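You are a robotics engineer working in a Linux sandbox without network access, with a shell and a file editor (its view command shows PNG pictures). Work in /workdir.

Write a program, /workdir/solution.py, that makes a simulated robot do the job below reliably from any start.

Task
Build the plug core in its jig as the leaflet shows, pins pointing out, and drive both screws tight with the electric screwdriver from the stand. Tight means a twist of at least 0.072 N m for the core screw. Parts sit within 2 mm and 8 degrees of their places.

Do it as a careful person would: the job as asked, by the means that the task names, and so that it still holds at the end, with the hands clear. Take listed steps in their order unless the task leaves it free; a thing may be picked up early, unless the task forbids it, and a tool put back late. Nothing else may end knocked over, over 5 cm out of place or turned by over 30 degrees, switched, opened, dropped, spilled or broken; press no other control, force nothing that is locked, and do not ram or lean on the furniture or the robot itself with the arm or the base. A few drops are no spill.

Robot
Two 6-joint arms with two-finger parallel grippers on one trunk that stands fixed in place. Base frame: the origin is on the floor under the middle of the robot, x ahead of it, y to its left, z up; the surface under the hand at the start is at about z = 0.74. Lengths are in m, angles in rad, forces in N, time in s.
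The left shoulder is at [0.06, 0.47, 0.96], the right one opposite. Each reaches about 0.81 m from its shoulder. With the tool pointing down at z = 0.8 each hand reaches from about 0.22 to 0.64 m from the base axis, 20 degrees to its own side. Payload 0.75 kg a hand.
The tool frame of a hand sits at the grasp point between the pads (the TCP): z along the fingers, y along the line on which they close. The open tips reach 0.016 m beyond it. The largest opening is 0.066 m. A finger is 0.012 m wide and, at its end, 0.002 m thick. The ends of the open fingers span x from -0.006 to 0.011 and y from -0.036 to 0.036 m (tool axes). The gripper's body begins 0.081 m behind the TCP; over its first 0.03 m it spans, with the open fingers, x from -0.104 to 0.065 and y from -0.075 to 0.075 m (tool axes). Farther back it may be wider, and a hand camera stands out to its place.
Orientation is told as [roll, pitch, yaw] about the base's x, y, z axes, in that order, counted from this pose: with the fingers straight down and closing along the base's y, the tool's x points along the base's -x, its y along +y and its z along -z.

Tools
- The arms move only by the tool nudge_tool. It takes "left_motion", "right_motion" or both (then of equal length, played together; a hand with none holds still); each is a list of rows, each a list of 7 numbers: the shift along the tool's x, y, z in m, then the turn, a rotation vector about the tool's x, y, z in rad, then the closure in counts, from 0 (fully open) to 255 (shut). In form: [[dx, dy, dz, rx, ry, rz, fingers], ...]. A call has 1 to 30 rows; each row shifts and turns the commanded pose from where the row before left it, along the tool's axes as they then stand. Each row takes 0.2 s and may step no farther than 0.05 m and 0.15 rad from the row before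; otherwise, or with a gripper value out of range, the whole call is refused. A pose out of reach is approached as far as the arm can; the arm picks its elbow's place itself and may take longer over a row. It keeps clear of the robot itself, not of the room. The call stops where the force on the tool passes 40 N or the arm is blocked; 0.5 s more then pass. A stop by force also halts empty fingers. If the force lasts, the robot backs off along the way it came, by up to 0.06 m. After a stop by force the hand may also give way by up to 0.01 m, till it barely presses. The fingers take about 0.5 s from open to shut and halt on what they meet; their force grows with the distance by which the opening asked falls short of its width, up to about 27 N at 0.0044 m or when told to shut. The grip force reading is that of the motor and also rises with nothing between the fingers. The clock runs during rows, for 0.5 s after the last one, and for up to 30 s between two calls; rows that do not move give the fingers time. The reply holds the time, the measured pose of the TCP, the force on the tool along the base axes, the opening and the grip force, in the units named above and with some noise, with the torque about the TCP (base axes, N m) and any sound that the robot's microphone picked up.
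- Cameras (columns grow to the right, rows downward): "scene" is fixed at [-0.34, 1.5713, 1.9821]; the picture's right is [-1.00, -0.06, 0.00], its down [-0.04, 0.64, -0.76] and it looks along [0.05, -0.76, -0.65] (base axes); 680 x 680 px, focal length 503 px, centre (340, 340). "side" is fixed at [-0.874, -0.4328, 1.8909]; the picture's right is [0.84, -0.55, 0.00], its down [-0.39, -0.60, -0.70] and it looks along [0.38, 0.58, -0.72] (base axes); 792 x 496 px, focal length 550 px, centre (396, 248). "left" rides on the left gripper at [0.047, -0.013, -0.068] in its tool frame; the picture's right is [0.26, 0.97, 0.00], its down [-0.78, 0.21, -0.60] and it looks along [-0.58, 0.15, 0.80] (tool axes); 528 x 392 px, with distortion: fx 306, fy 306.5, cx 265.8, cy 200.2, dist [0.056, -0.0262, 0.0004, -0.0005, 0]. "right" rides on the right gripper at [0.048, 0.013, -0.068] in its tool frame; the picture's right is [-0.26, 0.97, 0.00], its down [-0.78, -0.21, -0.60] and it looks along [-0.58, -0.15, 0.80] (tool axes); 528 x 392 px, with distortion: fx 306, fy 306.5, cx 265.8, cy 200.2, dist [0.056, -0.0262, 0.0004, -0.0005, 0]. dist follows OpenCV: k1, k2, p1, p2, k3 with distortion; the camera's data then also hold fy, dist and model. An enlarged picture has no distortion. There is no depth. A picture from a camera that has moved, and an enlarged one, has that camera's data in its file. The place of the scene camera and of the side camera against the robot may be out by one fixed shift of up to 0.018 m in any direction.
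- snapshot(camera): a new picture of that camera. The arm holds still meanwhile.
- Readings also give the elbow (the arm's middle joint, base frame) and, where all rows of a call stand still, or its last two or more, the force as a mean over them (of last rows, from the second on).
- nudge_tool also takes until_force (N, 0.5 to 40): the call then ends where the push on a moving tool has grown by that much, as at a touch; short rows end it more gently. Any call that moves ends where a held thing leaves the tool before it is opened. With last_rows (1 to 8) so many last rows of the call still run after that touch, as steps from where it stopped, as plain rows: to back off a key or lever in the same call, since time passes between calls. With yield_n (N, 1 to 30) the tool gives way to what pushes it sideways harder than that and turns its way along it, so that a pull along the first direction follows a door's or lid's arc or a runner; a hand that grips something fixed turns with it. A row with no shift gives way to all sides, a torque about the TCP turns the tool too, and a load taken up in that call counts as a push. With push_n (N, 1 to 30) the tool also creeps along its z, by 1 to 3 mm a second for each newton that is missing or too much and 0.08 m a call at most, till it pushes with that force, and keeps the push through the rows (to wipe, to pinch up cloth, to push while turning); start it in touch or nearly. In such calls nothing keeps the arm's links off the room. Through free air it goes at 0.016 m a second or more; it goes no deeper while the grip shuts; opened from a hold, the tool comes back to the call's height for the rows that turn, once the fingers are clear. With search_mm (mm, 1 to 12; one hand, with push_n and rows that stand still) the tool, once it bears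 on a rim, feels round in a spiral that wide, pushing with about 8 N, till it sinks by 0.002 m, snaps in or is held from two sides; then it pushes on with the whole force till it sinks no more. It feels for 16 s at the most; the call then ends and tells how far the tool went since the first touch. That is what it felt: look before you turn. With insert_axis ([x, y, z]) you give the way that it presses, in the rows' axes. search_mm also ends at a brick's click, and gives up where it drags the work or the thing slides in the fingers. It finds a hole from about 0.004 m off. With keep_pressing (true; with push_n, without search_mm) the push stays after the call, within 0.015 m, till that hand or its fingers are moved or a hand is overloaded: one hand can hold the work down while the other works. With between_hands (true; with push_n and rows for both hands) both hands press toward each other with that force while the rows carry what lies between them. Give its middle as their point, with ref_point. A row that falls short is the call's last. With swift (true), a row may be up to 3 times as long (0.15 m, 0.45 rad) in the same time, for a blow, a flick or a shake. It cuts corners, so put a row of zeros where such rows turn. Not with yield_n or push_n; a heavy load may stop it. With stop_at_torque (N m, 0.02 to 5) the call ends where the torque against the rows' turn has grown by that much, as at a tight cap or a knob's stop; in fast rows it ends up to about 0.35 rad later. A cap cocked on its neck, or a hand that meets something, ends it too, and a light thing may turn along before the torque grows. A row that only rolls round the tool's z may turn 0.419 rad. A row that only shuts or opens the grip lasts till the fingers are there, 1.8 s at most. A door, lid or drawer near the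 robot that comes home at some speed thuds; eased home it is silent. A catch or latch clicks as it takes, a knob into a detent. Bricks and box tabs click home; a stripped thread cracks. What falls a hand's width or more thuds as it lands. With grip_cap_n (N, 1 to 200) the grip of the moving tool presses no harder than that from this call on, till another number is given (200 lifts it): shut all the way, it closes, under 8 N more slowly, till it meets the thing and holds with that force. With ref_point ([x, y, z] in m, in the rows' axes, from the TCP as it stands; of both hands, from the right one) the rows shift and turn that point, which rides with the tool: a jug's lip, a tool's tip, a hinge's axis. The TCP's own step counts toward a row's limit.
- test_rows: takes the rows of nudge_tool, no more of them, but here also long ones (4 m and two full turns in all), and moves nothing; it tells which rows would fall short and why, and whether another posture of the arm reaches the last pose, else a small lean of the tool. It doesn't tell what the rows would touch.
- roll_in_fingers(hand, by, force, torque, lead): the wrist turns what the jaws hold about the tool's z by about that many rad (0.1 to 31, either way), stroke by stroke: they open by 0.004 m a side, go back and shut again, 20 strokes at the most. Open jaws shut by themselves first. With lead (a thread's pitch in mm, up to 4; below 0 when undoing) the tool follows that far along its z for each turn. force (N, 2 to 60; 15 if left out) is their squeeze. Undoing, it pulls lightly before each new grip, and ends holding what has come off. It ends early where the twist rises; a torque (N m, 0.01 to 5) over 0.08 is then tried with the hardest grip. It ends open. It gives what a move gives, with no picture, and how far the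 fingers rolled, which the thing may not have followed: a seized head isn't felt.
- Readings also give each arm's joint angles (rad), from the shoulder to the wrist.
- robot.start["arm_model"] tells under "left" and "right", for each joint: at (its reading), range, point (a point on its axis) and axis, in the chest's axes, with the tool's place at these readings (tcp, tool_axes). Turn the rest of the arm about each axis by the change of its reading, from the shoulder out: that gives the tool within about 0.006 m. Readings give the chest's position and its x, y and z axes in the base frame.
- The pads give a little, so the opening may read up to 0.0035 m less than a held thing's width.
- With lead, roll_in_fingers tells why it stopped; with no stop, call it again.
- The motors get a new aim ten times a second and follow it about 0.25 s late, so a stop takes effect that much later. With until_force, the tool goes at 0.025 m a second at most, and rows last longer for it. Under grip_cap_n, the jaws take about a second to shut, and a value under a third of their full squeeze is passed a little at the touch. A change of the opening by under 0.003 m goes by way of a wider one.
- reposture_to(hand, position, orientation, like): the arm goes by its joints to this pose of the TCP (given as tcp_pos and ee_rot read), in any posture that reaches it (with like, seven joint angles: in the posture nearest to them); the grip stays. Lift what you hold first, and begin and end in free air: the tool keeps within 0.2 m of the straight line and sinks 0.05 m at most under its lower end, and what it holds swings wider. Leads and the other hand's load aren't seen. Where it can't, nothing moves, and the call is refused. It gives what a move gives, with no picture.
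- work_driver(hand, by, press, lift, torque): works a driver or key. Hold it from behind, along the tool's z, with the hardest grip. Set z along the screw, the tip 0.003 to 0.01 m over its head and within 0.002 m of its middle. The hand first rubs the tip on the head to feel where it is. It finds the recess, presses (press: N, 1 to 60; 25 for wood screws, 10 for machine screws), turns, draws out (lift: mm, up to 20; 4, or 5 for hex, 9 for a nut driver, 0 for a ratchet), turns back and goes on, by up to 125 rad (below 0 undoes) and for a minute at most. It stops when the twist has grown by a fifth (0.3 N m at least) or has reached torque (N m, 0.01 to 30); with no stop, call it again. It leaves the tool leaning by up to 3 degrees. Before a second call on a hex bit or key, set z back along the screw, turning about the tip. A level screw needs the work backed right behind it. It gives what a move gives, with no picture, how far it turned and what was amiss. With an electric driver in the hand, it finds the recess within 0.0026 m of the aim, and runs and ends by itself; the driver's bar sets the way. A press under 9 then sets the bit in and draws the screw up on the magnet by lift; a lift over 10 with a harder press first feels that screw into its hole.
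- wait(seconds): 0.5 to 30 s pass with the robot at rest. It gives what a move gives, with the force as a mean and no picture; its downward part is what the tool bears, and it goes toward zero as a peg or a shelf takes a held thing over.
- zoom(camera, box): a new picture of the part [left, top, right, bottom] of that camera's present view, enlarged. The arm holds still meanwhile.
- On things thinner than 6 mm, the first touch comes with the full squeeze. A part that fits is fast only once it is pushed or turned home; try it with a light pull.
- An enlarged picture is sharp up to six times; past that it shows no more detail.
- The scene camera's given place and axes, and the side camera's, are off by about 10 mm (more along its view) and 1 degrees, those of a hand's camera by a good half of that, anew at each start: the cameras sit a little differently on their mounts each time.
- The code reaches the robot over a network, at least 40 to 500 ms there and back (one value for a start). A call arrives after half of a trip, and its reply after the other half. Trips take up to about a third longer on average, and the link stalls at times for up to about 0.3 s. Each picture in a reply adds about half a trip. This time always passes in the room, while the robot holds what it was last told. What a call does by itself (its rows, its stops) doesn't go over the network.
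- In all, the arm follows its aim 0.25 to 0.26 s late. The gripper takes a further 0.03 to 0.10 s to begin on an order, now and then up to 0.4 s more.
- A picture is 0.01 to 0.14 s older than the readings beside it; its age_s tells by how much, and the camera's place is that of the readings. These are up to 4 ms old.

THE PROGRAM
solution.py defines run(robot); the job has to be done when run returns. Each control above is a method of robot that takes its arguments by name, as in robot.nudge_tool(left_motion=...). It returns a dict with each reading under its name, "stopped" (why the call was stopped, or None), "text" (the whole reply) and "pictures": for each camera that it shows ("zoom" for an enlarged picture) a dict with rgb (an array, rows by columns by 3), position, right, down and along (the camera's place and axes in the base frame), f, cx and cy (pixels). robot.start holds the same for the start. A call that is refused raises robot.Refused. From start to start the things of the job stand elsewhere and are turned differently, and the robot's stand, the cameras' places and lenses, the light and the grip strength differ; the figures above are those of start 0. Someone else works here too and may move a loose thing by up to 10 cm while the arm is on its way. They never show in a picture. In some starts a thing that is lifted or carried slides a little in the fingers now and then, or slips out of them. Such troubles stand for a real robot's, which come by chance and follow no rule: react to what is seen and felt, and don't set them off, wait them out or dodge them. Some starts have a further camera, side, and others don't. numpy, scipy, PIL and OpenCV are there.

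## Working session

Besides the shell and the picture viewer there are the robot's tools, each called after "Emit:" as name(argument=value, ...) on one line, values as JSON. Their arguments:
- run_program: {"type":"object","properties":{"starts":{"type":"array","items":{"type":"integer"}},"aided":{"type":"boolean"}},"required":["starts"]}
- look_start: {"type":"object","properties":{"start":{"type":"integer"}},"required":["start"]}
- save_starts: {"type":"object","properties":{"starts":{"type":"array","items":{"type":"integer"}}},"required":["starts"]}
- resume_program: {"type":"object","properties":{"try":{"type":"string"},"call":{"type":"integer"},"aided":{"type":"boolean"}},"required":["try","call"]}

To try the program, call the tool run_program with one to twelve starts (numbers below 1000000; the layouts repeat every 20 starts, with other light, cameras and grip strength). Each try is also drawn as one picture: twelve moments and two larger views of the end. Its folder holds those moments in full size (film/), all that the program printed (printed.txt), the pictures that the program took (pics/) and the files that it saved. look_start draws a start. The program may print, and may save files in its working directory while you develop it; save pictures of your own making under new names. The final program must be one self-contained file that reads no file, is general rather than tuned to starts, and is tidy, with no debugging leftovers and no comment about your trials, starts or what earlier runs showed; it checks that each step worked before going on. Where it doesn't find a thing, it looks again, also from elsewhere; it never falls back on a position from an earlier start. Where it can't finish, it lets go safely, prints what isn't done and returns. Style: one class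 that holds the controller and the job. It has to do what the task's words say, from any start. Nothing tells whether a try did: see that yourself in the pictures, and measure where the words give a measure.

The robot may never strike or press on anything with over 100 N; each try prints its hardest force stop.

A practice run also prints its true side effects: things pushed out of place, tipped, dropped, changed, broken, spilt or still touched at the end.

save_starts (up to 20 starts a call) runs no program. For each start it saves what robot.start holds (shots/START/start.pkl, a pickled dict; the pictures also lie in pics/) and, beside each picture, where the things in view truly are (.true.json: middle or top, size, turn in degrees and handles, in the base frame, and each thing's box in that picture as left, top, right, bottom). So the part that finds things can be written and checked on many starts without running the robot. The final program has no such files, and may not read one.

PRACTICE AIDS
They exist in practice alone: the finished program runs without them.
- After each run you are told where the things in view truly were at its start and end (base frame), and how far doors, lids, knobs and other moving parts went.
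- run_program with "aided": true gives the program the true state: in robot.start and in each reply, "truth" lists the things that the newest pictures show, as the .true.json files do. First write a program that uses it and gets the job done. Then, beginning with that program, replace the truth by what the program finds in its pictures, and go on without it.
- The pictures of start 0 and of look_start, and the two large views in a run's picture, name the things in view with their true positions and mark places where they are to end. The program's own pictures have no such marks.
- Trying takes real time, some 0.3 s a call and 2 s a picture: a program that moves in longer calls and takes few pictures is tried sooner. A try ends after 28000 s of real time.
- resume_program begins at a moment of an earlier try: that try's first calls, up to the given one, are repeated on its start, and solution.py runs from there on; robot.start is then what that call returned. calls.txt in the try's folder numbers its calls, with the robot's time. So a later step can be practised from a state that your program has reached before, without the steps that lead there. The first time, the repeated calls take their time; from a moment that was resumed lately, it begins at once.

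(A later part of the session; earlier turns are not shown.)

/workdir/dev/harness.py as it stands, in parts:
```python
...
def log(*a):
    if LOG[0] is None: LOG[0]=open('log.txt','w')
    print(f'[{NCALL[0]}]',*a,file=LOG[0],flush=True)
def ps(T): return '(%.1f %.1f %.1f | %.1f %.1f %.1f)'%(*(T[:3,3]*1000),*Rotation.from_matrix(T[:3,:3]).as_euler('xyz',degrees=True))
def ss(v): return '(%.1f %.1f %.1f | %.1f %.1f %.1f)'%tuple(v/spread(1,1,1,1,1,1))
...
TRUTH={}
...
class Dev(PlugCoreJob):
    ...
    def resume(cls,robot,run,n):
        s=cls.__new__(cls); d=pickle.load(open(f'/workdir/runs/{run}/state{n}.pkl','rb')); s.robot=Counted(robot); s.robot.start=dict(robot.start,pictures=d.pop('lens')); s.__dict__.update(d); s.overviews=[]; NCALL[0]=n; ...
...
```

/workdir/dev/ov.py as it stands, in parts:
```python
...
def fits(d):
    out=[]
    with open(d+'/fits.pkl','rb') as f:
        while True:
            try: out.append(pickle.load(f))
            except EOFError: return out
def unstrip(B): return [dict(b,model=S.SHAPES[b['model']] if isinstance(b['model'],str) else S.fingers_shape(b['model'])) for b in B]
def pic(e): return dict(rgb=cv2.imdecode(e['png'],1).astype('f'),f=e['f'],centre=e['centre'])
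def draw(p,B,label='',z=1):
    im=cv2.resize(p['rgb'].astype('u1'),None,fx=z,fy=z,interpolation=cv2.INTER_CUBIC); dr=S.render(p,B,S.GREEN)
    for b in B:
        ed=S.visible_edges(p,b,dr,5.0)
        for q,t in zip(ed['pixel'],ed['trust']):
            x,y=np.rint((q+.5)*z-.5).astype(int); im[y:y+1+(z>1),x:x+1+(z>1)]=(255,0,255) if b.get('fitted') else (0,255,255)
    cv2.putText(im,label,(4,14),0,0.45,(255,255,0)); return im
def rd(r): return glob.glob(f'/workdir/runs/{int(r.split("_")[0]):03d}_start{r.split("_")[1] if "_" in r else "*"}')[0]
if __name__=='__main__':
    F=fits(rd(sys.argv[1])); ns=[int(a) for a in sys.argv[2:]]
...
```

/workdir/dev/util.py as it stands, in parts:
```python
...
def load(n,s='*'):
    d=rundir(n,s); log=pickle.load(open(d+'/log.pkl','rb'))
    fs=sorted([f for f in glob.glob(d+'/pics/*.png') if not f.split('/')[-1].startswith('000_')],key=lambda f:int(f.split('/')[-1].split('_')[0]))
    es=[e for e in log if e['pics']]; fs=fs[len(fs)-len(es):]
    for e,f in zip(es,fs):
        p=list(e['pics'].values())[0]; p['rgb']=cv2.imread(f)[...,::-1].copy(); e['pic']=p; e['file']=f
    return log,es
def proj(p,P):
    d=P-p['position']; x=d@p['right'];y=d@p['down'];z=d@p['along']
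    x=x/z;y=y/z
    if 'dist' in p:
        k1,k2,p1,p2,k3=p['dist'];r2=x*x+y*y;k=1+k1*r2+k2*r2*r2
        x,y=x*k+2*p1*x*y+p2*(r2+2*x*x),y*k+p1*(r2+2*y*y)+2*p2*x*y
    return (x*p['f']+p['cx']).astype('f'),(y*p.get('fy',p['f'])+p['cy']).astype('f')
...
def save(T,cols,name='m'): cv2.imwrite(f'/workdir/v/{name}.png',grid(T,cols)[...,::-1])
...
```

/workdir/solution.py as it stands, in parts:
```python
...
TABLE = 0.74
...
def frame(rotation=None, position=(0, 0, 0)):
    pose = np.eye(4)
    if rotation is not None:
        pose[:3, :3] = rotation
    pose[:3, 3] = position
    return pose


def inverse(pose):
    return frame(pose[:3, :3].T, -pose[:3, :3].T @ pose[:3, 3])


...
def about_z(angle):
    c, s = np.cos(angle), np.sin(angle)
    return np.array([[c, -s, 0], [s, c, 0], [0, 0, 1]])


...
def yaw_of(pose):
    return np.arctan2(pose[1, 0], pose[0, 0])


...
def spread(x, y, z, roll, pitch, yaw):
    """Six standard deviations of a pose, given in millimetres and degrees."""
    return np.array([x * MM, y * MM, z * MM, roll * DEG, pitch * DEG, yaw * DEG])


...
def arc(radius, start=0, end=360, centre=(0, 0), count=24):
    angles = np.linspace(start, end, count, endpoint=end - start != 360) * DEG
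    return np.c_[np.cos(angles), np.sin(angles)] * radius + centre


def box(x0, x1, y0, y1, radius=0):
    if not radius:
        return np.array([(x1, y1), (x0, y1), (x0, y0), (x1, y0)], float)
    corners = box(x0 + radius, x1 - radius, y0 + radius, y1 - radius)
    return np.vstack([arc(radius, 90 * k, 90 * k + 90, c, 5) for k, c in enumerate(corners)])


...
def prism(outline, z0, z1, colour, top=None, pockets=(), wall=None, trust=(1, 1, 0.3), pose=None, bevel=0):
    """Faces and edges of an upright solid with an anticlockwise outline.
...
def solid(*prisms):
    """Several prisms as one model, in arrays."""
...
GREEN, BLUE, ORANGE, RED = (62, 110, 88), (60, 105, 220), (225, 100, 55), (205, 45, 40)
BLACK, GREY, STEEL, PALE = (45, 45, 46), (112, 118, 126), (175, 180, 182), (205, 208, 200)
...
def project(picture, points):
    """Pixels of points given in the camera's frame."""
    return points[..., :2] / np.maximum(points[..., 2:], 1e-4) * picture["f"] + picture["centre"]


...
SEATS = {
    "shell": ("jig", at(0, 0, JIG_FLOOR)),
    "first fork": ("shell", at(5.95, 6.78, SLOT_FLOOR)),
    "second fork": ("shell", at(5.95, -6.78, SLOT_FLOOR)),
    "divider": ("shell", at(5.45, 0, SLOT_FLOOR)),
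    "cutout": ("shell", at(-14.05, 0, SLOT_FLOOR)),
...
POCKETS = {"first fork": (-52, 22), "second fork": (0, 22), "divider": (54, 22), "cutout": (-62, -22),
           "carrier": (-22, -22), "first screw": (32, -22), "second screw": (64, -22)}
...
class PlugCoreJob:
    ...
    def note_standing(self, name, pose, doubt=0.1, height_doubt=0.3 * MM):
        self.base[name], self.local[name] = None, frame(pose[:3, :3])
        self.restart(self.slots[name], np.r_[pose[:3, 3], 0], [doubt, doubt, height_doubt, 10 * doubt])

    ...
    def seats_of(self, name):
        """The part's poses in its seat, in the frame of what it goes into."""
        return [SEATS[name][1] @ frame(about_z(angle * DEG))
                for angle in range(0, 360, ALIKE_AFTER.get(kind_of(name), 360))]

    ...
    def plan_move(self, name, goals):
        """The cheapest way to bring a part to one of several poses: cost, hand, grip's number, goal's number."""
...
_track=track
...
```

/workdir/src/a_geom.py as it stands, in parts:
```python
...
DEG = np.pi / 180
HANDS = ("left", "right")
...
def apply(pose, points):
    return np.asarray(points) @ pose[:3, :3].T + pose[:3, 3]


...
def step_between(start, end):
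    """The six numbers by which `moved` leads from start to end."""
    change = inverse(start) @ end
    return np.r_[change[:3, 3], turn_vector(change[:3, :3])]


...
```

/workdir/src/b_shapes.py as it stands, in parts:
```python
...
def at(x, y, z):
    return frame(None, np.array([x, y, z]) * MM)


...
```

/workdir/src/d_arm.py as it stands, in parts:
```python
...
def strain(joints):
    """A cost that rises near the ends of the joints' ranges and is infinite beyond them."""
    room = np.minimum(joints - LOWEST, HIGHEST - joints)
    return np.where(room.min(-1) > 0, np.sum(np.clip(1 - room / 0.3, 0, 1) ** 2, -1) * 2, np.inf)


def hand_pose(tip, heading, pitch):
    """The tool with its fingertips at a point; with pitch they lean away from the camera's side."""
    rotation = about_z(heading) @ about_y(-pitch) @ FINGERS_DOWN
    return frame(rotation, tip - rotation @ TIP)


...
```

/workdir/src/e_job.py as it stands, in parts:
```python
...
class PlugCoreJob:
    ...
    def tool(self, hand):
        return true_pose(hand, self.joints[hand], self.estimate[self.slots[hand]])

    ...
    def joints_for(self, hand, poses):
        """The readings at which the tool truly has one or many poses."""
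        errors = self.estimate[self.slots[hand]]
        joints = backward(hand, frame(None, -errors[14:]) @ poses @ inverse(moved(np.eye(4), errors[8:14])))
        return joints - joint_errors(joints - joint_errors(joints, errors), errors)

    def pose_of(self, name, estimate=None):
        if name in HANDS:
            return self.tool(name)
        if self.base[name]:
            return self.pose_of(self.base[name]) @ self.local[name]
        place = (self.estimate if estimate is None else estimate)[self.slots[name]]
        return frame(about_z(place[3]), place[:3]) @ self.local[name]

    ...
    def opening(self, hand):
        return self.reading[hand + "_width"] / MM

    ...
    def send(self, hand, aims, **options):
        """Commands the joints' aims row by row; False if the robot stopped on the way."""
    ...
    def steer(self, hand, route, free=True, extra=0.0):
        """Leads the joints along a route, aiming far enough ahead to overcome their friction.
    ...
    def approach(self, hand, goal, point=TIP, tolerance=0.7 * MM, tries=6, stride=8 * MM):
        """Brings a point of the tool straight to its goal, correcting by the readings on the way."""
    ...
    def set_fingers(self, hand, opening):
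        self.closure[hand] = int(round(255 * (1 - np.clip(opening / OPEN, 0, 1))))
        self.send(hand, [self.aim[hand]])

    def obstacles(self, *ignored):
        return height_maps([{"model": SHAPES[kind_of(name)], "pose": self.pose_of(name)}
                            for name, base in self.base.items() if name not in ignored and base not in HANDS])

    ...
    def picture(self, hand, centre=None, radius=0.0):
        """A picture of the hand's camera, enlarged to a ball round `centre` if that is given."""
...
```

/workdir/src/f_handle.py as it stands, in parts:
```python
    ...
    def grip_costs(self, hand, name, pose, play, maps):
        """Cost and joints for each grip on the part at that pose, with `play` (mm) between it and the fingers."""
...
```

```bash
cd /workdir && sed 1,3d runs/023_start3/log.txt | cut -c1-150
```

```text
[461]   approach 4 True (0.2 -0.3 0.7 | 0.0 0.1 -0.2)
[462] S low (1.0 -0.4 0.9 | 0.1 -0.1 -60.3) None [([0.386, 0.04, 0.774], 0, -11.0), ([0.353, 0.04, 0.774], 0, 11.0), ([0.388, 0.039, 0.939], 0, -73.0)
[464] S in (0.1 -0.2 -3.3 | -0.2 0.4 -60.9) [0.56, -1.45, 1.62] [([0.387, 0.04, 0.774], 0, -12.0), ([0.354, 0.04, 0.774], 0, 11.0), ([0.388, 0.039, 0.
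[466] S driven (-1.3 4.5 -8.2 | 0.2 0.8 -60.7) [-1.43, -1.58, 12.12] [([0.387, 0.039, 0.769], 0, 72.0), ([0.354, 0.04, 0.774], 0, 9.0), ([0.388, 0.043
[471]   approach 4 True (-0.1 1.3 0.1 | 0.2 -0.2 0.3)
[472] S out (1.5 -2.0 19.6 | -0.3 -0.0 -60.8) None [([0.386, 0.04, 0.776], 10, 74.0), ([0.353, 0.04, 0.775], 10, 12.0), ([0.389, 0.039, 0.958], 2, -74
[473]  travel r [0.22 0.5  1.72 1.42 1.17 0.99] (-3.1 1.2 -2.1 | 0.2 0.4 -0.2)
[476]  travel l [-0.94  0.99  0.89  0.06  1.28 -0.52] (0.1 -2.5 -2.8 | 0.2 -0.3 -0.2)
[477]   study l jig 0.95/1000 (0.4 -0.5 -2.1 | 0.2 -0.0 0.1) shell 0.86/203 (1.3 -0.5 0.0 | -0.0 -0.0 4.1) cover 0.48/690 (-1.0 0.9 0.0 | 0.0 -0.0 -1.
[486]   approach 9 False (-0.5 1.5 -0.5 | -0.1 0.1 -0.0)
[487]   study l jig 0.92/715 (0.5 0.8 -1.0 | -0.2 0.1 0.3) shell 0.60/185 (0.6 -0.0 0.0 | -0.0 -0.0 -1.4) cover 0.27/764 (-1.5 1.5 0.0 | -0.0 -0.0 -1.
[495]   approach 8 False (-0.6 0.4 0.8 | -0.0 0.2 -0.0)
[495] CHECKPOINT at head t=685
[497] free q6 -29.0 defl 7.4 M 0.03 w 20.2 [-89.0, 74.0, 11.0]
[499] free q6 -27.6 defl 2.9 M 0.04 w 20.2 [-89.0, 74.0, 11.0]
[501] free q6 -26.7 defl 6.7 M 0.03 w 20.2 [-89.0, 74.0, 11.0]
[503] free q6 -25.5 defl 5.3 M 0.01 w 20.2 [-89.0, 74.0, 11.0]
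[505] shut q6 -25.4 defl 4.2 M 0.03 w 7.8 [-90.0, 73.0, 10.0]
[507] turn q6 -25.0 defl 7.8 M 0.01 w 7.8 [-90.0, 73.0, 10.0]
[508] STOPPED stopped in row 1 (left hand): the held thing left the tool; the commanded pose is now the measured one
[510] turn q6 -23.9 defl 3.2 M 0.00 w 0.0 [-89.0, 74.0, 11.0]
[512] turn q6 -23.3 defl 3.7 M 0.03 w 0.0 [-89.0, 74.0, 11.0]
[514] turn q6 -23.0 defl 8.6 M 0.02 w 0.0 [-89.0, 74.0, 11.0]
[516] turn q6 -22.6 defl 10.8 M 0.05 w 0.0 [-89.0, 74.0, 11.0]
[518] turn q6 -21.6 defl 3.8 M -0.02 w 0.0 [-89.0, 74.0, 11.0]
[520] turn q6 -19.7 defl 9.8 M 0.03 w 0.0 [-89.0, 74.0, 11.0]
[522] turn q6 -17.6 defl 12.8 M 0.04 w 0.0 [-89.0, 74.0, 11.0]
[524] turn q6 -14.9 defl 5.7 M 0.01 w 0.0 [-89.0, 74.0, 11.0]
[526] turn q6 -12.5 defl 3.8 M 0.04 w 0.0 [-89.0, 74.0, 11.0]
[528] turn q6 -10.2 defl 5.0 M 0.02 w 0.0 [-89.0, 74.0, 11.0]
[530] turn q6 -8.2 defl 9.7 M 0.01 w 0.0 [-89.0, 74.0, 11.0]
[532] turn q6 -6.1 defl 13.0 M -0.01 w 0.0 [-89.0, 74.0, 11.0]
[534] turn q6 -3.6 defl 9.1 M 0.01 w 0.0 [-89.0, 74.0, 11.0]
[536] turn q6 -1.3 defl 8.4 M 0.00 w 0.0 [-89.0, 74.0, 11.0]
[538] turn q6 1.1 defl 7.2 M 0.03 w 0.0 [-89.0, 74.0, 11.0]
[540] turn q6 3.4 defl 7.5 M 0.01 w 0.0 [-89.0, 74.0, 11.0]
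[542] turn q6 5.7 defl 7.0 M 0.01 w 0.0 [-89.0, 74.0, 11.0]
[544] turn q6 7.8 defl 9.6 M 0.05 w 0.0 [-89.0, 74.0, 11.0]
[546] turn q6 10.2 defl 7.6 M 0.03 w 0.0 [-89.0, 74.0, 11.0]
[548] turn q6 12.7 defl 4.6 M 0.01 w 0.0 [-89.0, 74.0, 11.0]
[550] turn q6 15.0 defl 4.1 M -0.02 w 0.0 [-89.0, 74.0, 11.0]
```

```bash
cd /workdir && python dev/ov.py 23 466 472 477 487 && ls runs/023_start3/pics | head -20
```

```text
510_zoom.json
510_zoom.png
515_zoom.json
515_zoom.png
517_zoom.json
517_zoom.png
519_zoom.json
519_zoom.png
525_zoom.json
525_zoom.png
530_zoom.json
530_zoom.png
541_zoom.json
541_zoom.png
551_zoom.json
551_zoom.png
553_zoom.json
553_zoom.png
555_zoom.json
555_zoom.png
```

View /workdir/v/m.png

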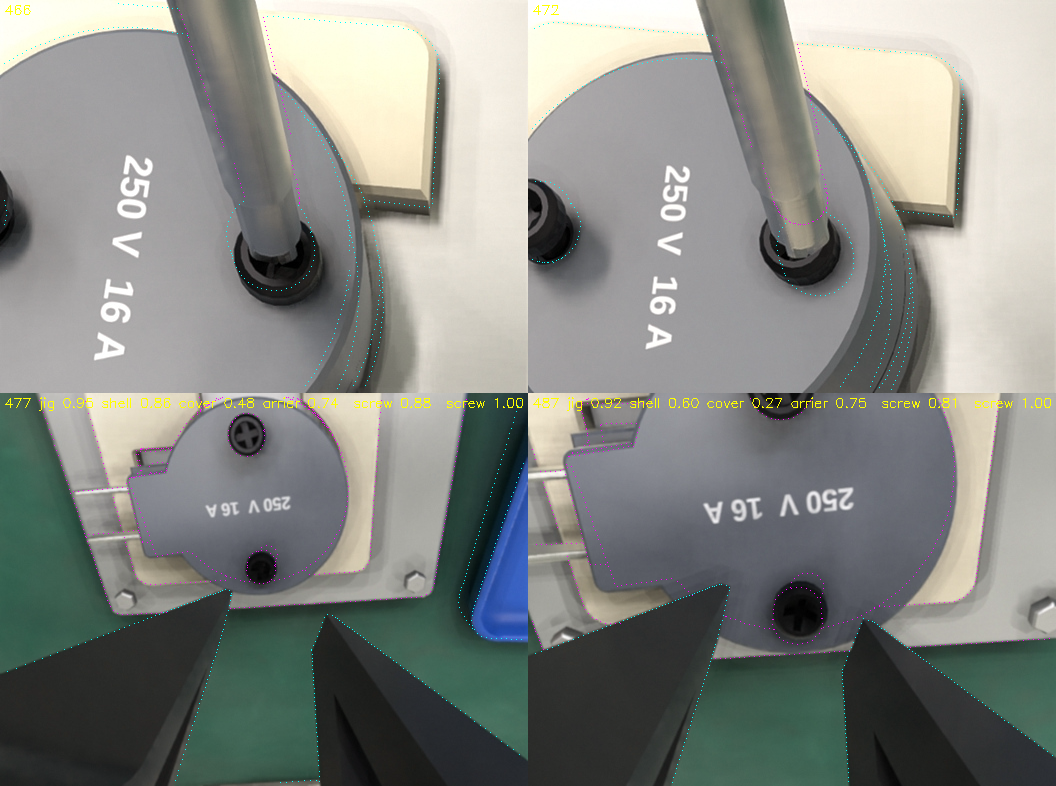

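```bash
cd /workdir && cat > dev/t7.py <<'E'
def run(robot):
    j=Dev.resume(robot,'023_start3',495); hand='left'; name='first screw'
    grip=lambda h: hand_pose(apply(j.pose_of(name),(0,0,.018+h)),-20*DEG,0)@at(1.2,0,0)
    j.approach(hand,grip(-.001),tries=3); j.load[hand]=-2; j.steer(hand,[j.joints_for(hand,grip(-.003))],False)
    log(ss(step_between(grip(0),j.tool(hand))))
    def rec(tag):
        M=[j.reading['left_ft_torque'][2]]; j.picture(hand)
        log(tag,'q6 %.1f defl %.1f M %.2f w %.1f'%(j.joints[hand][5]/DEG,(j.aim[hand][5]-j.joints[hand][5])*1000,np.mean(M),j.opening(hand)),[q.get('yaw') for q in TRUTH.get('all',[]) if q['name'] in('core screw','core cover')])
    j.set_fingers(hand,0); rec('shut')
    for k in range(20):
        j.send(hand,[j.aim[hand]+np.r_[0,0,0,0,0,.015 if k<6 else .04]]); rec('turn')
        if j.opening(hand)<3: break
E
./mk t7
```

```text
(no output)
```

Emit:
resume_program(try="023_start3", call=495, aided=true)

```text
start 3: the program ran to its end; ended at 714 s after 46 calls; force stops 0; side effects: hc cover is still touched; hc screw0 is still touched; hc tools power is still touched; picture: runs/024_start3/film.png
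truly, at the start (base frame, m): core shell middle [0.394, 0.273, 0.75], turned -95.0 degrees; core cover middle [0.379, 0.154, 0.752], turned -170.0 degrees; thermal cutout middle [0.465, 0.01, 0.748], turned 13.0 degrees; prong carrier middle [0.304, -0.173, 0.752], turned -83.0 degrees; electric cross screwdriver middle [0.439, -0.18, 0.899], turned -90.0 degrees; shell tray middle [0.39, 0.227, 0.747], turned -95.0 degrees; core leaflet middle [0.635, -0.005, 0.873], turned -89.0 degrees; core parts holder middle [0.328, -0.183, 0.745], turned -83.0 degrees
truly, at the end (base frame, m): core shell middle [0.37, 0.035, 0.758], turned -92.0 degrees; core cover middle [0.371, 0.036, 0.768], turned -91.0 degrees; prong carrier middle [0.369, 0.004, 0.764], turned -92.0 degrees; core screw middle [0.387, 0.039, 0.769], turned 65.0 degrees; core screw middle [0.354, 0.04, 0.774], turned 9.0 degrees; electric cross screwdriver middle [0.443, -0.185, 1.0], turned -91.0 degrees; way bar (green end pushed in: it drives in; red: o middle [0.438, -0.186, 0.949], slid to 0.005 (shut -0.005, open 0.005); electric cross screwdriver shaft middle [0.444, -0.188, 0.896], turned to -2997.3 degrees (shut 0.0, open 360.0); shell tray middle [0.39, 0.227, 0.747], turned -95.0 degrees; core parts holder middle [0.328, -0.186, 0.745], turned -84.0 degrees; core leaflet middle [0.635, -0.005, 0.873], turned -89.0 degrees
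truly, parts that move: way bar (green end pushed in: it drives in; red: o slides from -5 (shut) to 5 (open) mm: 5 at the start, 5 to 5 on the way, 5 at the end; electric cross screwdriver shaft turns from 0 (shut) to 360 (open) degrees: -0.3 at the start, -2998.3 to -0.3 on the way, -2997.3 at the end
```

```bash
cd /workdir && cat runs/024_start3/log.txt | cut -c1-150
```

```text
[498]   approach 3 True (-0.2 0.3 -0.8 | 0.1 0.2 0.2)
[499] (0.0 0.3 2.5 | -0.1 0.0 0.2)
[501] shut q6 -29.8 defl -0.7 M 0.01 w 8.2 [-90.0, 73.0, 10.0]
[503] turn q6 -29.3 defl 5.8 M 0.01 w 8.2 [-90.0, 72.0, 9.0]
[505] turn q6 -28.4 defl 4.9 M 0.11 w 8.2 [-91.0, 72.0, 9.0]
[507] turn q6 -27.7 defl 8.4 M 0.11 w 8.1 [-91.0, 72.0, 9.0]
[509] turn q6 -26.9 defl 8.5 M 0.11 w 8.1 [-91.0, 71.0, 9.0]
[511] turn q6 -26.1 defl 9.4 M 0.13 w 8.1 [-91.0, 71.0, 9.0]
[513] turn q6 -25.2 defl 9.9 M 0.10 w 8.1 [-91.0, 71.0, 9.0]
[515] turn q6 -22.9 defl 8.7 M 0.08 w 7.8 [-91.0, 70.0, 9.0]
[517] turn q6 -20.2 defl 2.8 M 0.12 w 7.8 [-91.0, 70.0, 9.0]
[519] turn q6 -18.3 defl 8.9 M 0.11 w 7.9 [-91.0, 70.0, 9.0]
[521] turn q6 -15.9 defl 8.0 M 0.12 w 7.9 [-91.0, 70.0, 9.0]
[523] turn q6 -13.4 defl 3.0 M 0.08 w 7.9 [-91.0, 69.0, 9.0]
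[525] turn q6 -11.2 defl 5.7 M 0.09 w 7.9 [-91.0, 69.0, 9.0]
[527] turn q6 -8.9 defl 5.0 M 0.10 w 7.9 [-91.0, 69.0, 9.0]
[529] turn q6 -6.5 defl 3.2 M 0.06 w 7.7 [-91.0, 68.0, 9.0]
[531] turn q6 -4.5 defl 7.5 M 0.08 w 7.8 [-91.0, 68.0, 9.0]
[533] turn q6 -2.5 defl 12.8 M 0.11 w 7.8 [-91.0, 67.0, 9.0]
[535] turn q6 0.2 defl 5.7 M 0.12 w 7.8 [-91.0, 67.0, 9.0]
[537] turn q6 2.2 defl 11.3 M 0.11 w 7.8 [-91.0, 66.0, 9.0]
[539] turn q6 4.7 defl 8.0 M 0.08 w 7.8 [-91.0, 66.0, 9.0]
[541] turn q6 7.0 defl 6.9 M 0.08 w 7.8 [-91.0, 65.0, 9.0]
```

```bash
cd /workdir && cat > /tmp/a.py <<'E'
import sys; sys.path[:0]=['/workdir','/workdir/dev']
from ov import *
T=[]
for r,ns in (('19',(457,462,471)),('20',(465,469)),('23',(472,))):
    for e in fits(rd(r)):
        if e['n'] in ns:
            p=pic(e); y=110+(50 if r=='23' else 0); im=(255*(p['rgb'][y:y+130,205:335]/255)**.7).astype('u1'); T.append(cv2.resize(im,None,fx=3.4,fy=3.4,interpolation=cv2.INTER_CUBIC))
save(T,3)
E
python /tmp/a.py
```

```text
(no output)
```

View /workdir/v/m.png

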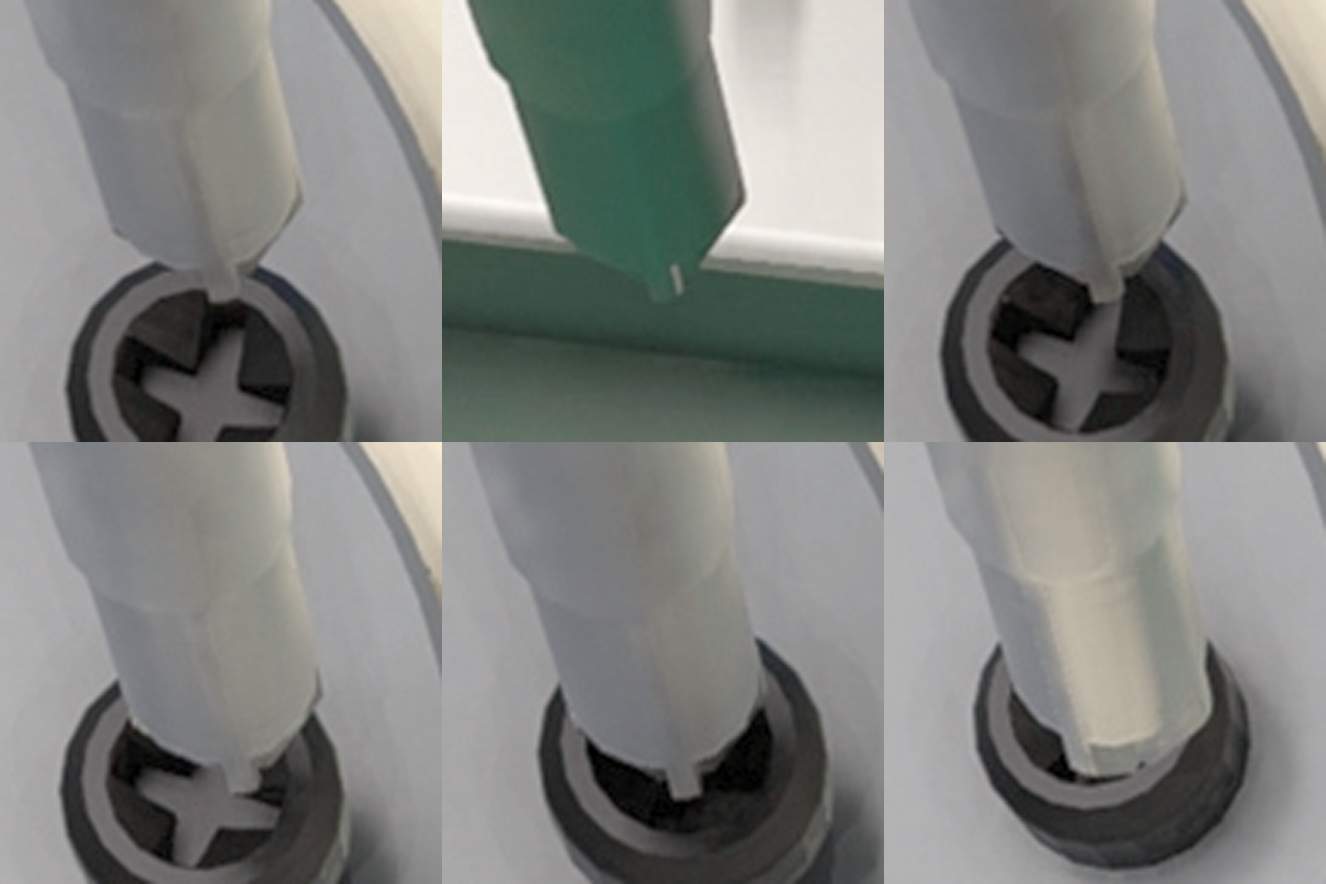

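```bash
cd /workdir && cat > /tmp/a.py <<'E'
import sys; sys.path[:0]=['/workdir','/workdir/dev']
from ov import *
T=[]
for e in fits(rd('18')):
    if e['n'] in (432,444,453):
        p=pic(e); p['rgb']=255*(p['rgb']/255)**.6
        if e['n']==444: T.append(draw(p,unstrip(e['bodies']),'prior'))
        T.append(draw(p,unstrip(e['out']),str(e['n'])))
save([cv2.resize(t,None,fx=1.4,fy=1.4) for t in T],2)
E
python /tmp/a.py
```

```text
(no output)
```

View /workdir/v/m.png

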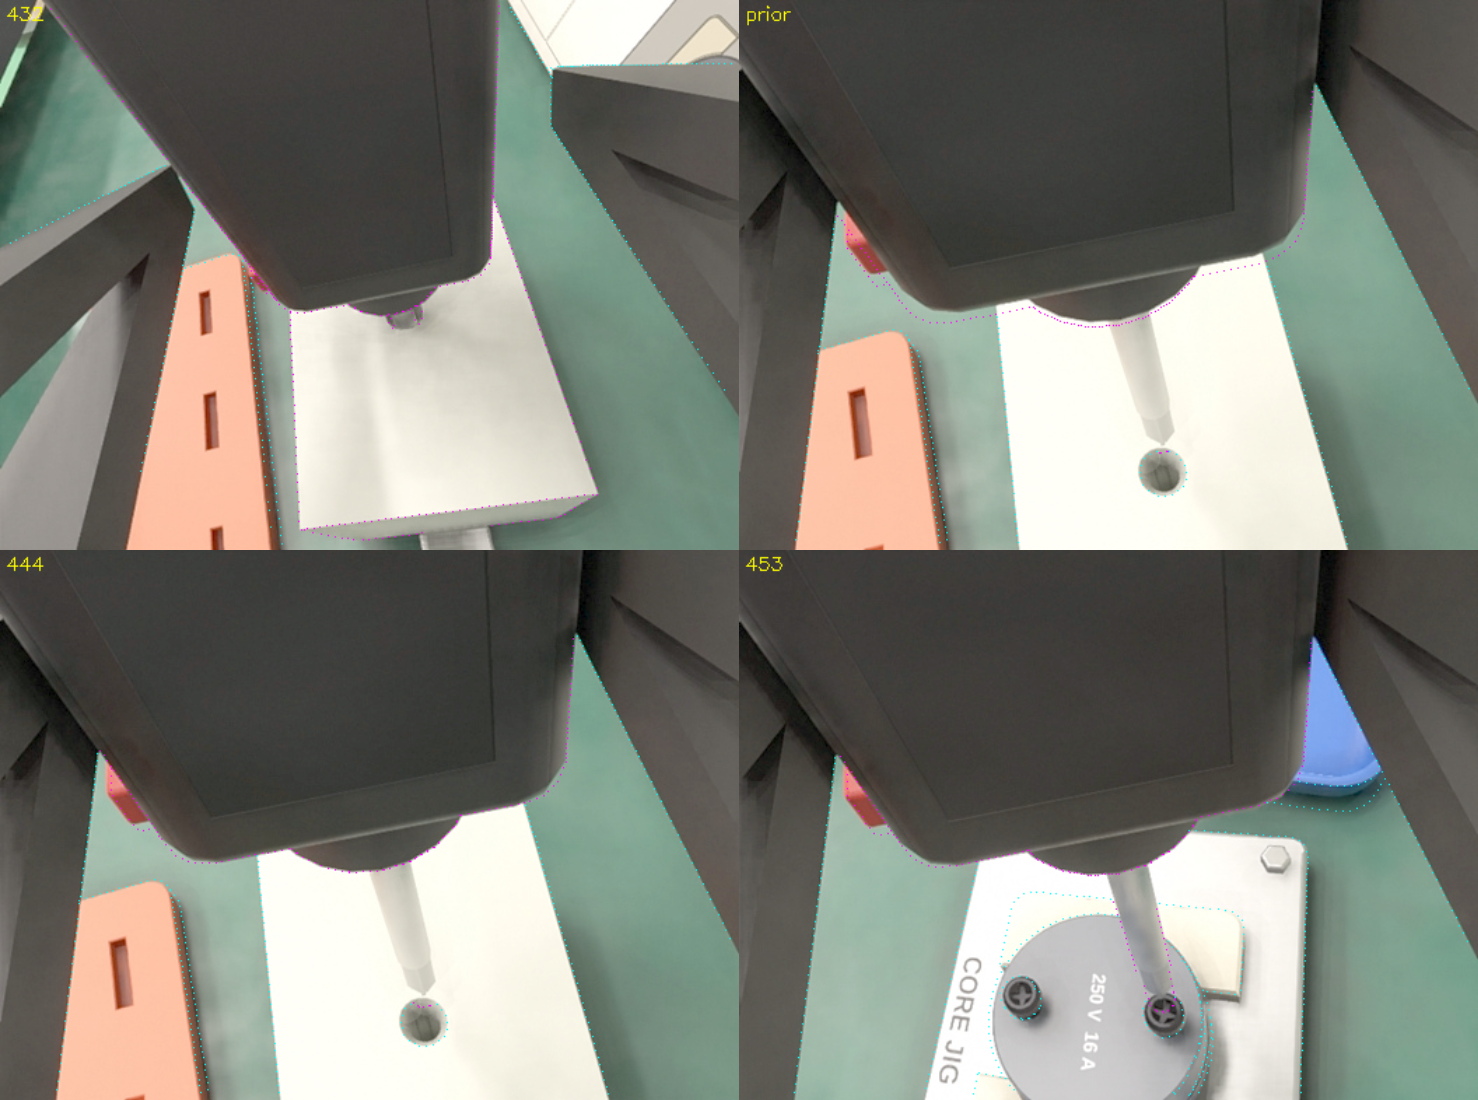

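```bash
cd /workdir && cat > /tmp/a.py <<'E'
import sys; sys.path[:0]=['/workdir','/workdir/dev']
from ov import *
from solution import *
def shape(rim,z0,bev,rad,col):
    chrome, plastic = {"wall": col, "trust": (1, 1, 1)}, {"wall": BLACK, "trust": (1, 1, 1)}
    P=[prism(arc(7), 86, rim, BLACK, top=arc(13.8), **plastic),prism(arc(13.8), rim, 118, BLACK, **plastic),prism(box(-21, 21, -21, 21, rad), z0, 220, BLACK, bevel=bev, **plastic),prism(box(-4, 4, -30, -13), 98, 108, RED, wall=RED, trust=(0,0,0))]
    if col is not None: P+=[prism(arc(0.85, count=12), 0, 5.5, col, top=arc(2.9, count=12), **chrome),prism(arc(2.9, count=12), 5.5, 23, col, **chrome),prism(arc(3.35, count=12), 23, 86, col, **chrome)]
    return solid(*P)
E={e['n']:e for e in fits(rd('18'))}; e7=fits(rd('19'))[0]; p7=pic(e7)
for rim,z0,bev,rad,col in [(93.7,116.8,0,5.5,None),(93.7,116.8,0,5.5,(135,138,138)),(93.7,115.5,2,5.5,None),(93.7,115.5,2,5.5,(135,138,138)),(94,116,2,6,None),(94,116,2,5,None),(94,116,1.5,5,None),(94,116,1,5,None),(94,116,1,5,(135,138,138)),(94,116,1,4,None),(94,116,1,6,None)]:
    out=[]
    for n in (444,446,453):
        e=E[n]; B=unstrip(e['bodies'])
        for b in B:
            if b['name']=='driver': b['model']=shape(rim,z0,bev,rad,col)
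        G={k:dict(g,spread=spread(5,5,3,3,3,3)) for k,g in e['groups'].items()}
        b=[b for b in S._track(pic(e),B,G)[0] if b['fitted']][0]
        out.append('%.2f %s z%.1f'%(b['match'],(project(p7,b['pose'][:3,3])-(266,184))/8.5,inverse(b['pose'])[2,3]*1000))
    print(rim,z0,bev,rad,col,out)
E
python /tmp/a.py
cat > dev/lay.py <<'E'
import sys,json,glob,pickle; sys.path[:0]=['/workdir','/workdir/dev']
from solution import *
class Fake:
    def __init__(s,k): s.start=pickle.load(open(f'/workdir/shots/{k}/start.pkl','rb'))
def layout(k):
    T={}
    for f in glob.glob(f'/workdir/shots/{k}/pics/*true.json'):
        d=json.load(open(f))
        for q in (d if isinstance(d,list) else d.get('things',d)): T[q['name']]=q
    j=PlugCoreJob(Fake(k))
    def put(n,t,z,off=(0,0)):
        if t in T:
            q=T[t]; j.note_standing(n,frame(about_z(q['yaw']*DEG),(*q['centre'][:2],z))@at(*off,0))
    put('holder','core parts holder',TABLE); put('tray','shell tray',TABLE); put('stand','electric cross screwdriver',TABLE); put('leaflet','core leaflet',TABLE,(0,-96))
    put('shell','core shell',.744,(-5,0)); put('cover','core cover',.744,(-4,0)); put('cutout','thermal cutout',TABLE)
    j.note_standing('jig',frame(about_z(-np.pi/2),j.pose_of('stand')[:3,3]+(-.068,.22,0))); j.base['driver'],j.local['driver']='stand',at(0,0,6)
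    for n,(x,y) in POCKETS.items():
        if n not in j.base: j.base[n],j.local[n]='holder',at(x,y,4)
    return j,T
if __name__=='__main__':
  for k in range(20):
    j,T=layout(k); s=''
    xy=lambda n:'%s(%d,%d,%d)'%(n[:3],*(j.pose_of(n)[:2,3]*1000),yaw_of(j.pose_of(n))/DEG) if n in j.base else n+'?'
    s=' '.join(map(xy,('holder','tray','jig','cutout','leaflet')))+' |'
    for n in SEATS:
        if n not in j.base: s+=' ?'; j.base[n],j.local[n]=SEATS[n]; continue
        c,h,g,_=j.plan_move(n,[j.pose_of(SEATS[n][0])@q for q in j.seats_of(n)]); s+=' %s%.1f'%(h[0],c); j.base[n],j.local[n]=SEATS[n]
    c,h,g,_=j.plan_move('driver',[j.pose_of('first screw')@at(0,0,21)@frame(about_z(a*DEG)) for a in range(0,360,10)])
    print(k,s,'drv %s%.1f'%(h[0],c),g)
E
ls shots; python dev/lay.py
```

```text
93.7 116.8 0 5.5 None ['0.95 [1.06 3.15] z197.5', '0.95 [0.38 3.08] z197.6', '0.94 [1.36 3.48] z197.1']
93.7 116.8 0 5.5 (135, 138, 138) ['0.91 [1.26 3.23] z197.4', '0.94 [1.08 2.84] z197.6', '0.91 [1.36 3.66] z197.0']
93.7 115.5 2 5.5 None ['0.96 [0.71 1.86] z198.9', '0.95 [0.   1.81] z199.0', '0.95 [1.02 2.23] z198.5']
93.7 115.5 2 5.5 (135, 138, 138) ['0.93 [0.89 1.8 ] z198.9', '0.95 [0.77 1.66] z198.9', '0.91 [1.04 2.16] z198.6']
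94 116 2 6 None ['0.98 [0.68 1.54] z199.0', '0.98 [-0.06  1.51] z199.0', '0.98 [0.97 1.9 ] z198.6']
94 116 2 5 None ['0.93 [0.56 1.65] z200.3', '0.92 [-0.12  1.6 ] z200.3', '0.93 [0.89 1.94] z199.9']
94 116 1.5 5 None ['0.92 [0.73 2.54] z199.3', '0.92 [0.11 2.51] z199.3', '0.91 [1.06 2.85] z198.9']
94 116 1 5 None ['0.91 [0.98 3.42] z198.3', '0.92 [0.31 3.46] z198.3', '0.91 [1.22 3.77] z198.0']
94 116 1 5 (135, 138, 138) ['0.88 [1.29 3.41] z198.3', '0.92 [1.17 3.14] z198.3', '0.88 [1.48 3.95] z197.8']
94 116 1 4 None ['0.88 [0.85 3.56] z199.5', '0.88 [0.25 3.53] z199.6', '0.89 [1.22 3.85] z199.2']
94 116 1 6 None ['0.98 [1.09 3.37] z197.0', '0.97 [0.44 3.32] z197.1', '0.97 [1.44 3.77] z196.6']
0
1
10
11
12
13
14
15
16
17
18
19
2
3
4
5
6
7
8
9
0 hol(301,63,-96) tra(345,354,-74) jig(421,140,-90) cut(285,126,-96) leaflet? | l0.0 l0.0 l0.0 l0.0 l-1.0 l0.0 l0.1 l0.0 l0.0 drv r0.1 8
1 hol(375,-10,-84) tra(416,326,-112) jig(520,140,-90) cut(576,270,-86) lea(624,227,-89) | linf l0.1 l0.4 l5.1 l-1.0 l0.1 l0.0 l0.2 l0.4 drv r2.9 6
2 hol(382,-135,-87) tra(435,214,-59) jig(520,-10,-90) cut(468,-263,56) leaflet? | l2.3 r2.3 r1.9 r2.3 r4.0 r1.6 l4.2 r0.9 r0.5 drv r0.1 8
3 hol(328,-183,-83) tra(390,227,-95) jig(371,40,-90) cut(465,10,13) lea(539,-6,-89) | l0.0 r0.4 r0.4 r0.8 r0.8 r0.1 l0.3 r0.2 r0.1 drv r0.1 8
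4 hol(380,-228,-81) tra(289,46,-93) jig(421,-60,-90) cut(348,-170,-81) lea(557,146,-106) | r0.4 r0.0 r0.0 r2.1 r-1.0 r0.0 r0.0 r0.0 r0.0 drv r0.1 8
5 hol(398,-257,-78) tra(401,140,-105) jig(471,-60,-90) cut(503,-364,-55) leaflet? | linf r0.1 r0.3 r2.5 r-0.5 r0.0 r1.0 r0.1 r0.0 drv r0.1 8
6 hol(306,-205,-112) tra(369,221,-80) jig(421,-10,-90) cut(409,-186,169) lea(546,-39,-85) | l0.6 r0.2 r0.1 r0.2 r-0.0 r0.1 l0.3 r0.1 r0.0 drv r0.1 8
7 hol(284,-184,-97) tra(369,277,-95) jig(371,40,-90) cut(269,-119,-97) lea(521,130,-77) | l0.0 r0.8 r0.6 r0.4 l-0.4 r0.1 l0.1 r0.2 r0.1 drv r0.1 8
8 hol(283,-163,-98) tra(324,188,-101) jig(421,40,-90) cut(366,-299,-48) lea(571,174,-109) | l0.3 r2.7 r1.4 r1.8 r0.6 r0.9 l0.1 r0.4 r0.3 drv r0.1 8
9 hol(433,-159,-104) tra(463,254,-101) jig(471,40,-90) cut(341,152,40) leaflet? | l0.3 r3.4 r2.8 r3.2 l-0.9 r1.6 l0.4 r0.9 r0.5 drv r0.1 8
10 hol(369,-103,-116) tra(496,329,-77) jig(471,90,-90) cut(376,-37,-116) leaflet? | l0.0 l1.4 l2.6 linf l-0.4 l1.9 l0.0 l0.8 l1.2 drv r0.1 8
11 hol(362,-146,-94) tra(344,204,-119) jig(421,40,-90) cut(235,-149,-136) lea(540,240,-93) | linf r1.8 r1.4 r1.7 r0.6 r0.3 l0.0 r0.4 r0.2 drv r0.1 8
12 hol(402,-52,-64) tra(515,286,-119) jig(520,40,-90) cut(383,-185,151) leaflet? | l1.7 l2.6 l4.4 linf linf r3.3 l0.6 l0.8 r1.1 drv r0.1 8
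13 hol(414,-192,-62) tra(368,232,-71) jig(471,40,-90) cut(426,-50,-4) lea(574,129,-102) | l0.9 r4.1 r3.8 linf l1.6 r1.4 l0.2 r0.9 r0.5 drv r0.1 8
14 hol(324,-82,-119) tra(345,334,-92) jig(371,90,-90) cut(329,-250,20) lea(554,216,-77) | l0.0 l0.2 l1.1 l3.8 r4.8 l0.2 l0.0 l0.3 r0.4 drv r0.1 8
15 hol(357,-180,-68) tra(438,210,-104) jig(471,-10,-90) cut(313,-130,-68) lea(654,51,-75) | l0.9 r0.9 r0.5 r0.7 r0.5 r0.2 l0.6 r0.4 r0.2 drv r0.1 8
16 hol(238,-61,-79) tra(312,251,-111) jig(371,40,-90) cut(416,-78,-152) lea(457,148,-93) | l0.0 l0.0 l0.2 r0.4 linf linf l0.1 r0.2 r0.1 drv r0.1 8
17 hol(322,-120,-79) tra(390,117,-117) jig(471,-10,-90) cut(428,-126,33) lea(648,15,-79) | l1.5 r0.8 r0.5 r0.7 r1.2 r0.2 l0.6 r0.4 r0.2 drv r0.1 8
18 hol(348,-223,-69) tra(467,241,-124) jig(471,-10,-90) cut(383,53,19) leaflet? | l0.8 r0.9 r0.5 r2.7 l-0.1 r0.2 l1.6 r0.4 r0.2 drv r0.1 8
19 hol(394,-254,-59) tra(449,174,-109) jig(520,-60,-90) cut(560,48,-90) leaflet? | linf r0.6 r0.4 r0.5 linf r0.3 r3.8 r0.4 r0.2 drv r0.1 8
```

```bash
cd /workdir && cat > /tmp/a.py <<'E'
import sys; sys.path[:0]=['/workdir','/workdir/dev']
from lay import *
for k,n in ((1,'shell'),(5,'shell'),(11,'shell'),(19,'shell'),(13,'divider'),(16,'cutout'),(16,'carrier'),(19,'cutout'),(12,'cutout')):
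    j,T=layout(k)
    for m in SEATS:
        if m==n: break
        j.base[m],j.local[m]=SEATS[m]
    maps=j.obstacles(n); print(k,n,ps(j.pose_of(n)),'cover',ps(j.pose_of('cover')))
    for h in HANDS:
        out=[]
        for pose,play in [(j.pose_of(n),10)]+[(j.pose_of(SEATS[n][0])@q,6) for q in j.seats_of(n)]:
            c,q=j.grip_costs(h,n,pose,play,maps); out.append((int(np.isfinite(strain(q)).sum()),int(np.isfinite(c).sum()),round(float(c.min()),1)))
        print('   ',h,out)
E
python /tmp/a.py
```

```text
1 shell (451.3 356.5 744.0 | 0.0 0.0 -117.0) cover (399.5 285.7 744.0 | 0.0 0.0 -112.0)
    left [(306, 0, inf), (193, 101, 0.0)]
    right [(0, 0, inf), (0, 0, inf)]
5 shell (434.0 207.8 744.0 | 0.0 0.0 178.0) cover (389.0 97.9 744.0 | 0.0 0.0 -105.0)
    left [(261, 0, inf), (51, 19, 1.4)]
    right [(0, 0, inf), (173, 85, 0.1)]
11 shell (388.5 264.8 744.0 | 0.0 0.0 154.0) cover (314.5 142.0 744.0 | 0.0 0.0 -83.0)
    left [(161, 0, inf), (190, 99, 0.0)]
    right [(0, 0, inf), (122, 48, 0.3)]
19 shell (468.9 206.1 744.0 | 0.0 0.0 -167.0) cover (420.7 105.6 744.0 | 0.0 0.0 -157.0)
    left [(267, 244, 0.0), (12, 0, inf)]
    right [(0, 0, inf), (122, 51, 0.4)]
13 divider (458.8 -229.4 744.0 | 0.0 0.0 -62.0) cover (375.6 176.7 744.0 | 0.0 0.0 -113.0)
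    left [(0, 0, inf), (266, 67, 0.2), (266, 67, 0.2)]
    right [(331, 66, 1.2), (152, 24, 2.3), (152, 24, 2.3)]
16 cutout (416.0 -78.0 740.0 | 0.0 0.0 -152.0) cover (275.6 200.9 744.0 | 0.0 0.0 130.0)
    left [(36, 23, 1.0), (416, 101, -0.5), (416, 101, -0.5)]
    right [(406, 58, 0.1), (243, 31, -0.1), (243, 31, -0.1)]
16 carrier (212.2 -43.6 744.0 | 0.0 0.0 -79.0) cover (275.6 200.9 744.0 | 0.0 0.0 130.0)
    left [(59, 0, inf), (176, 87, 0.0)]
    right [(233, 0, inf), (158, 84, 0.0)]
19 cutout (560.0 48.0 740.0 | 0.0 0.0 -90.0) cover (420.7 105.6 744.0 | 0.0 0.0 -157.0)
    left [(125, 85, 1.4), (0, 0, inf), (0, 0, inf)]
    right [(0, 0, inf), (218, 18, 0.7), (218, 18, 0.7)]
12 cutout (383.0 -185.0 740.0 | 0.0 0.0 151.0) cover (465.0 228.9 744.0 | 0.0 0.0 -104.0)
    left [(0, 0, inf), (228, 50, 0.3), (228, 50, 0.3)]
    right [(458, 397, -0.5), (0, 0, inf), (0, 0, inf)]
```

```bash
cd /workdir && cat > /tmp/a.py <<'E'
import sys; sys.path[:0]=['/workdir','/workdir/dev']
from util import *
s=pickle.load(open('shots/16/start.pkl','rb')); T=[]
for k,p in s['pictures'].items():
    im=p['rgb'].copy()
    if k in('scene','side'):
        z=3; im=cv2.resize(im,None,fx=z,fy=z,interpolation=cv2.INTER_CUBIC)
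    else: z=1
    for h,c in ((.74,(255,0,0)),(.84,(255,255,0))):
        P=np.array([(.175,y,h) for y in np.arange(-.5,.51,.02)])
        for x,y in zip(*proj(p,P)): cv2.circle(im,(int(x*z),int(y*z)),1,c,-1)
    if z>1:
        x,y=proj(p,np.array([[.25,0,.78]])); x,y=int(x[0]*z),int(y[0]*z); im=im[max(0,y-260):y+260,max(0,x-350):x+350]
    T.append(im); print(k)
save(T,2)
E
python /tmp/a.py
```

```text
scene
right
left
side
```

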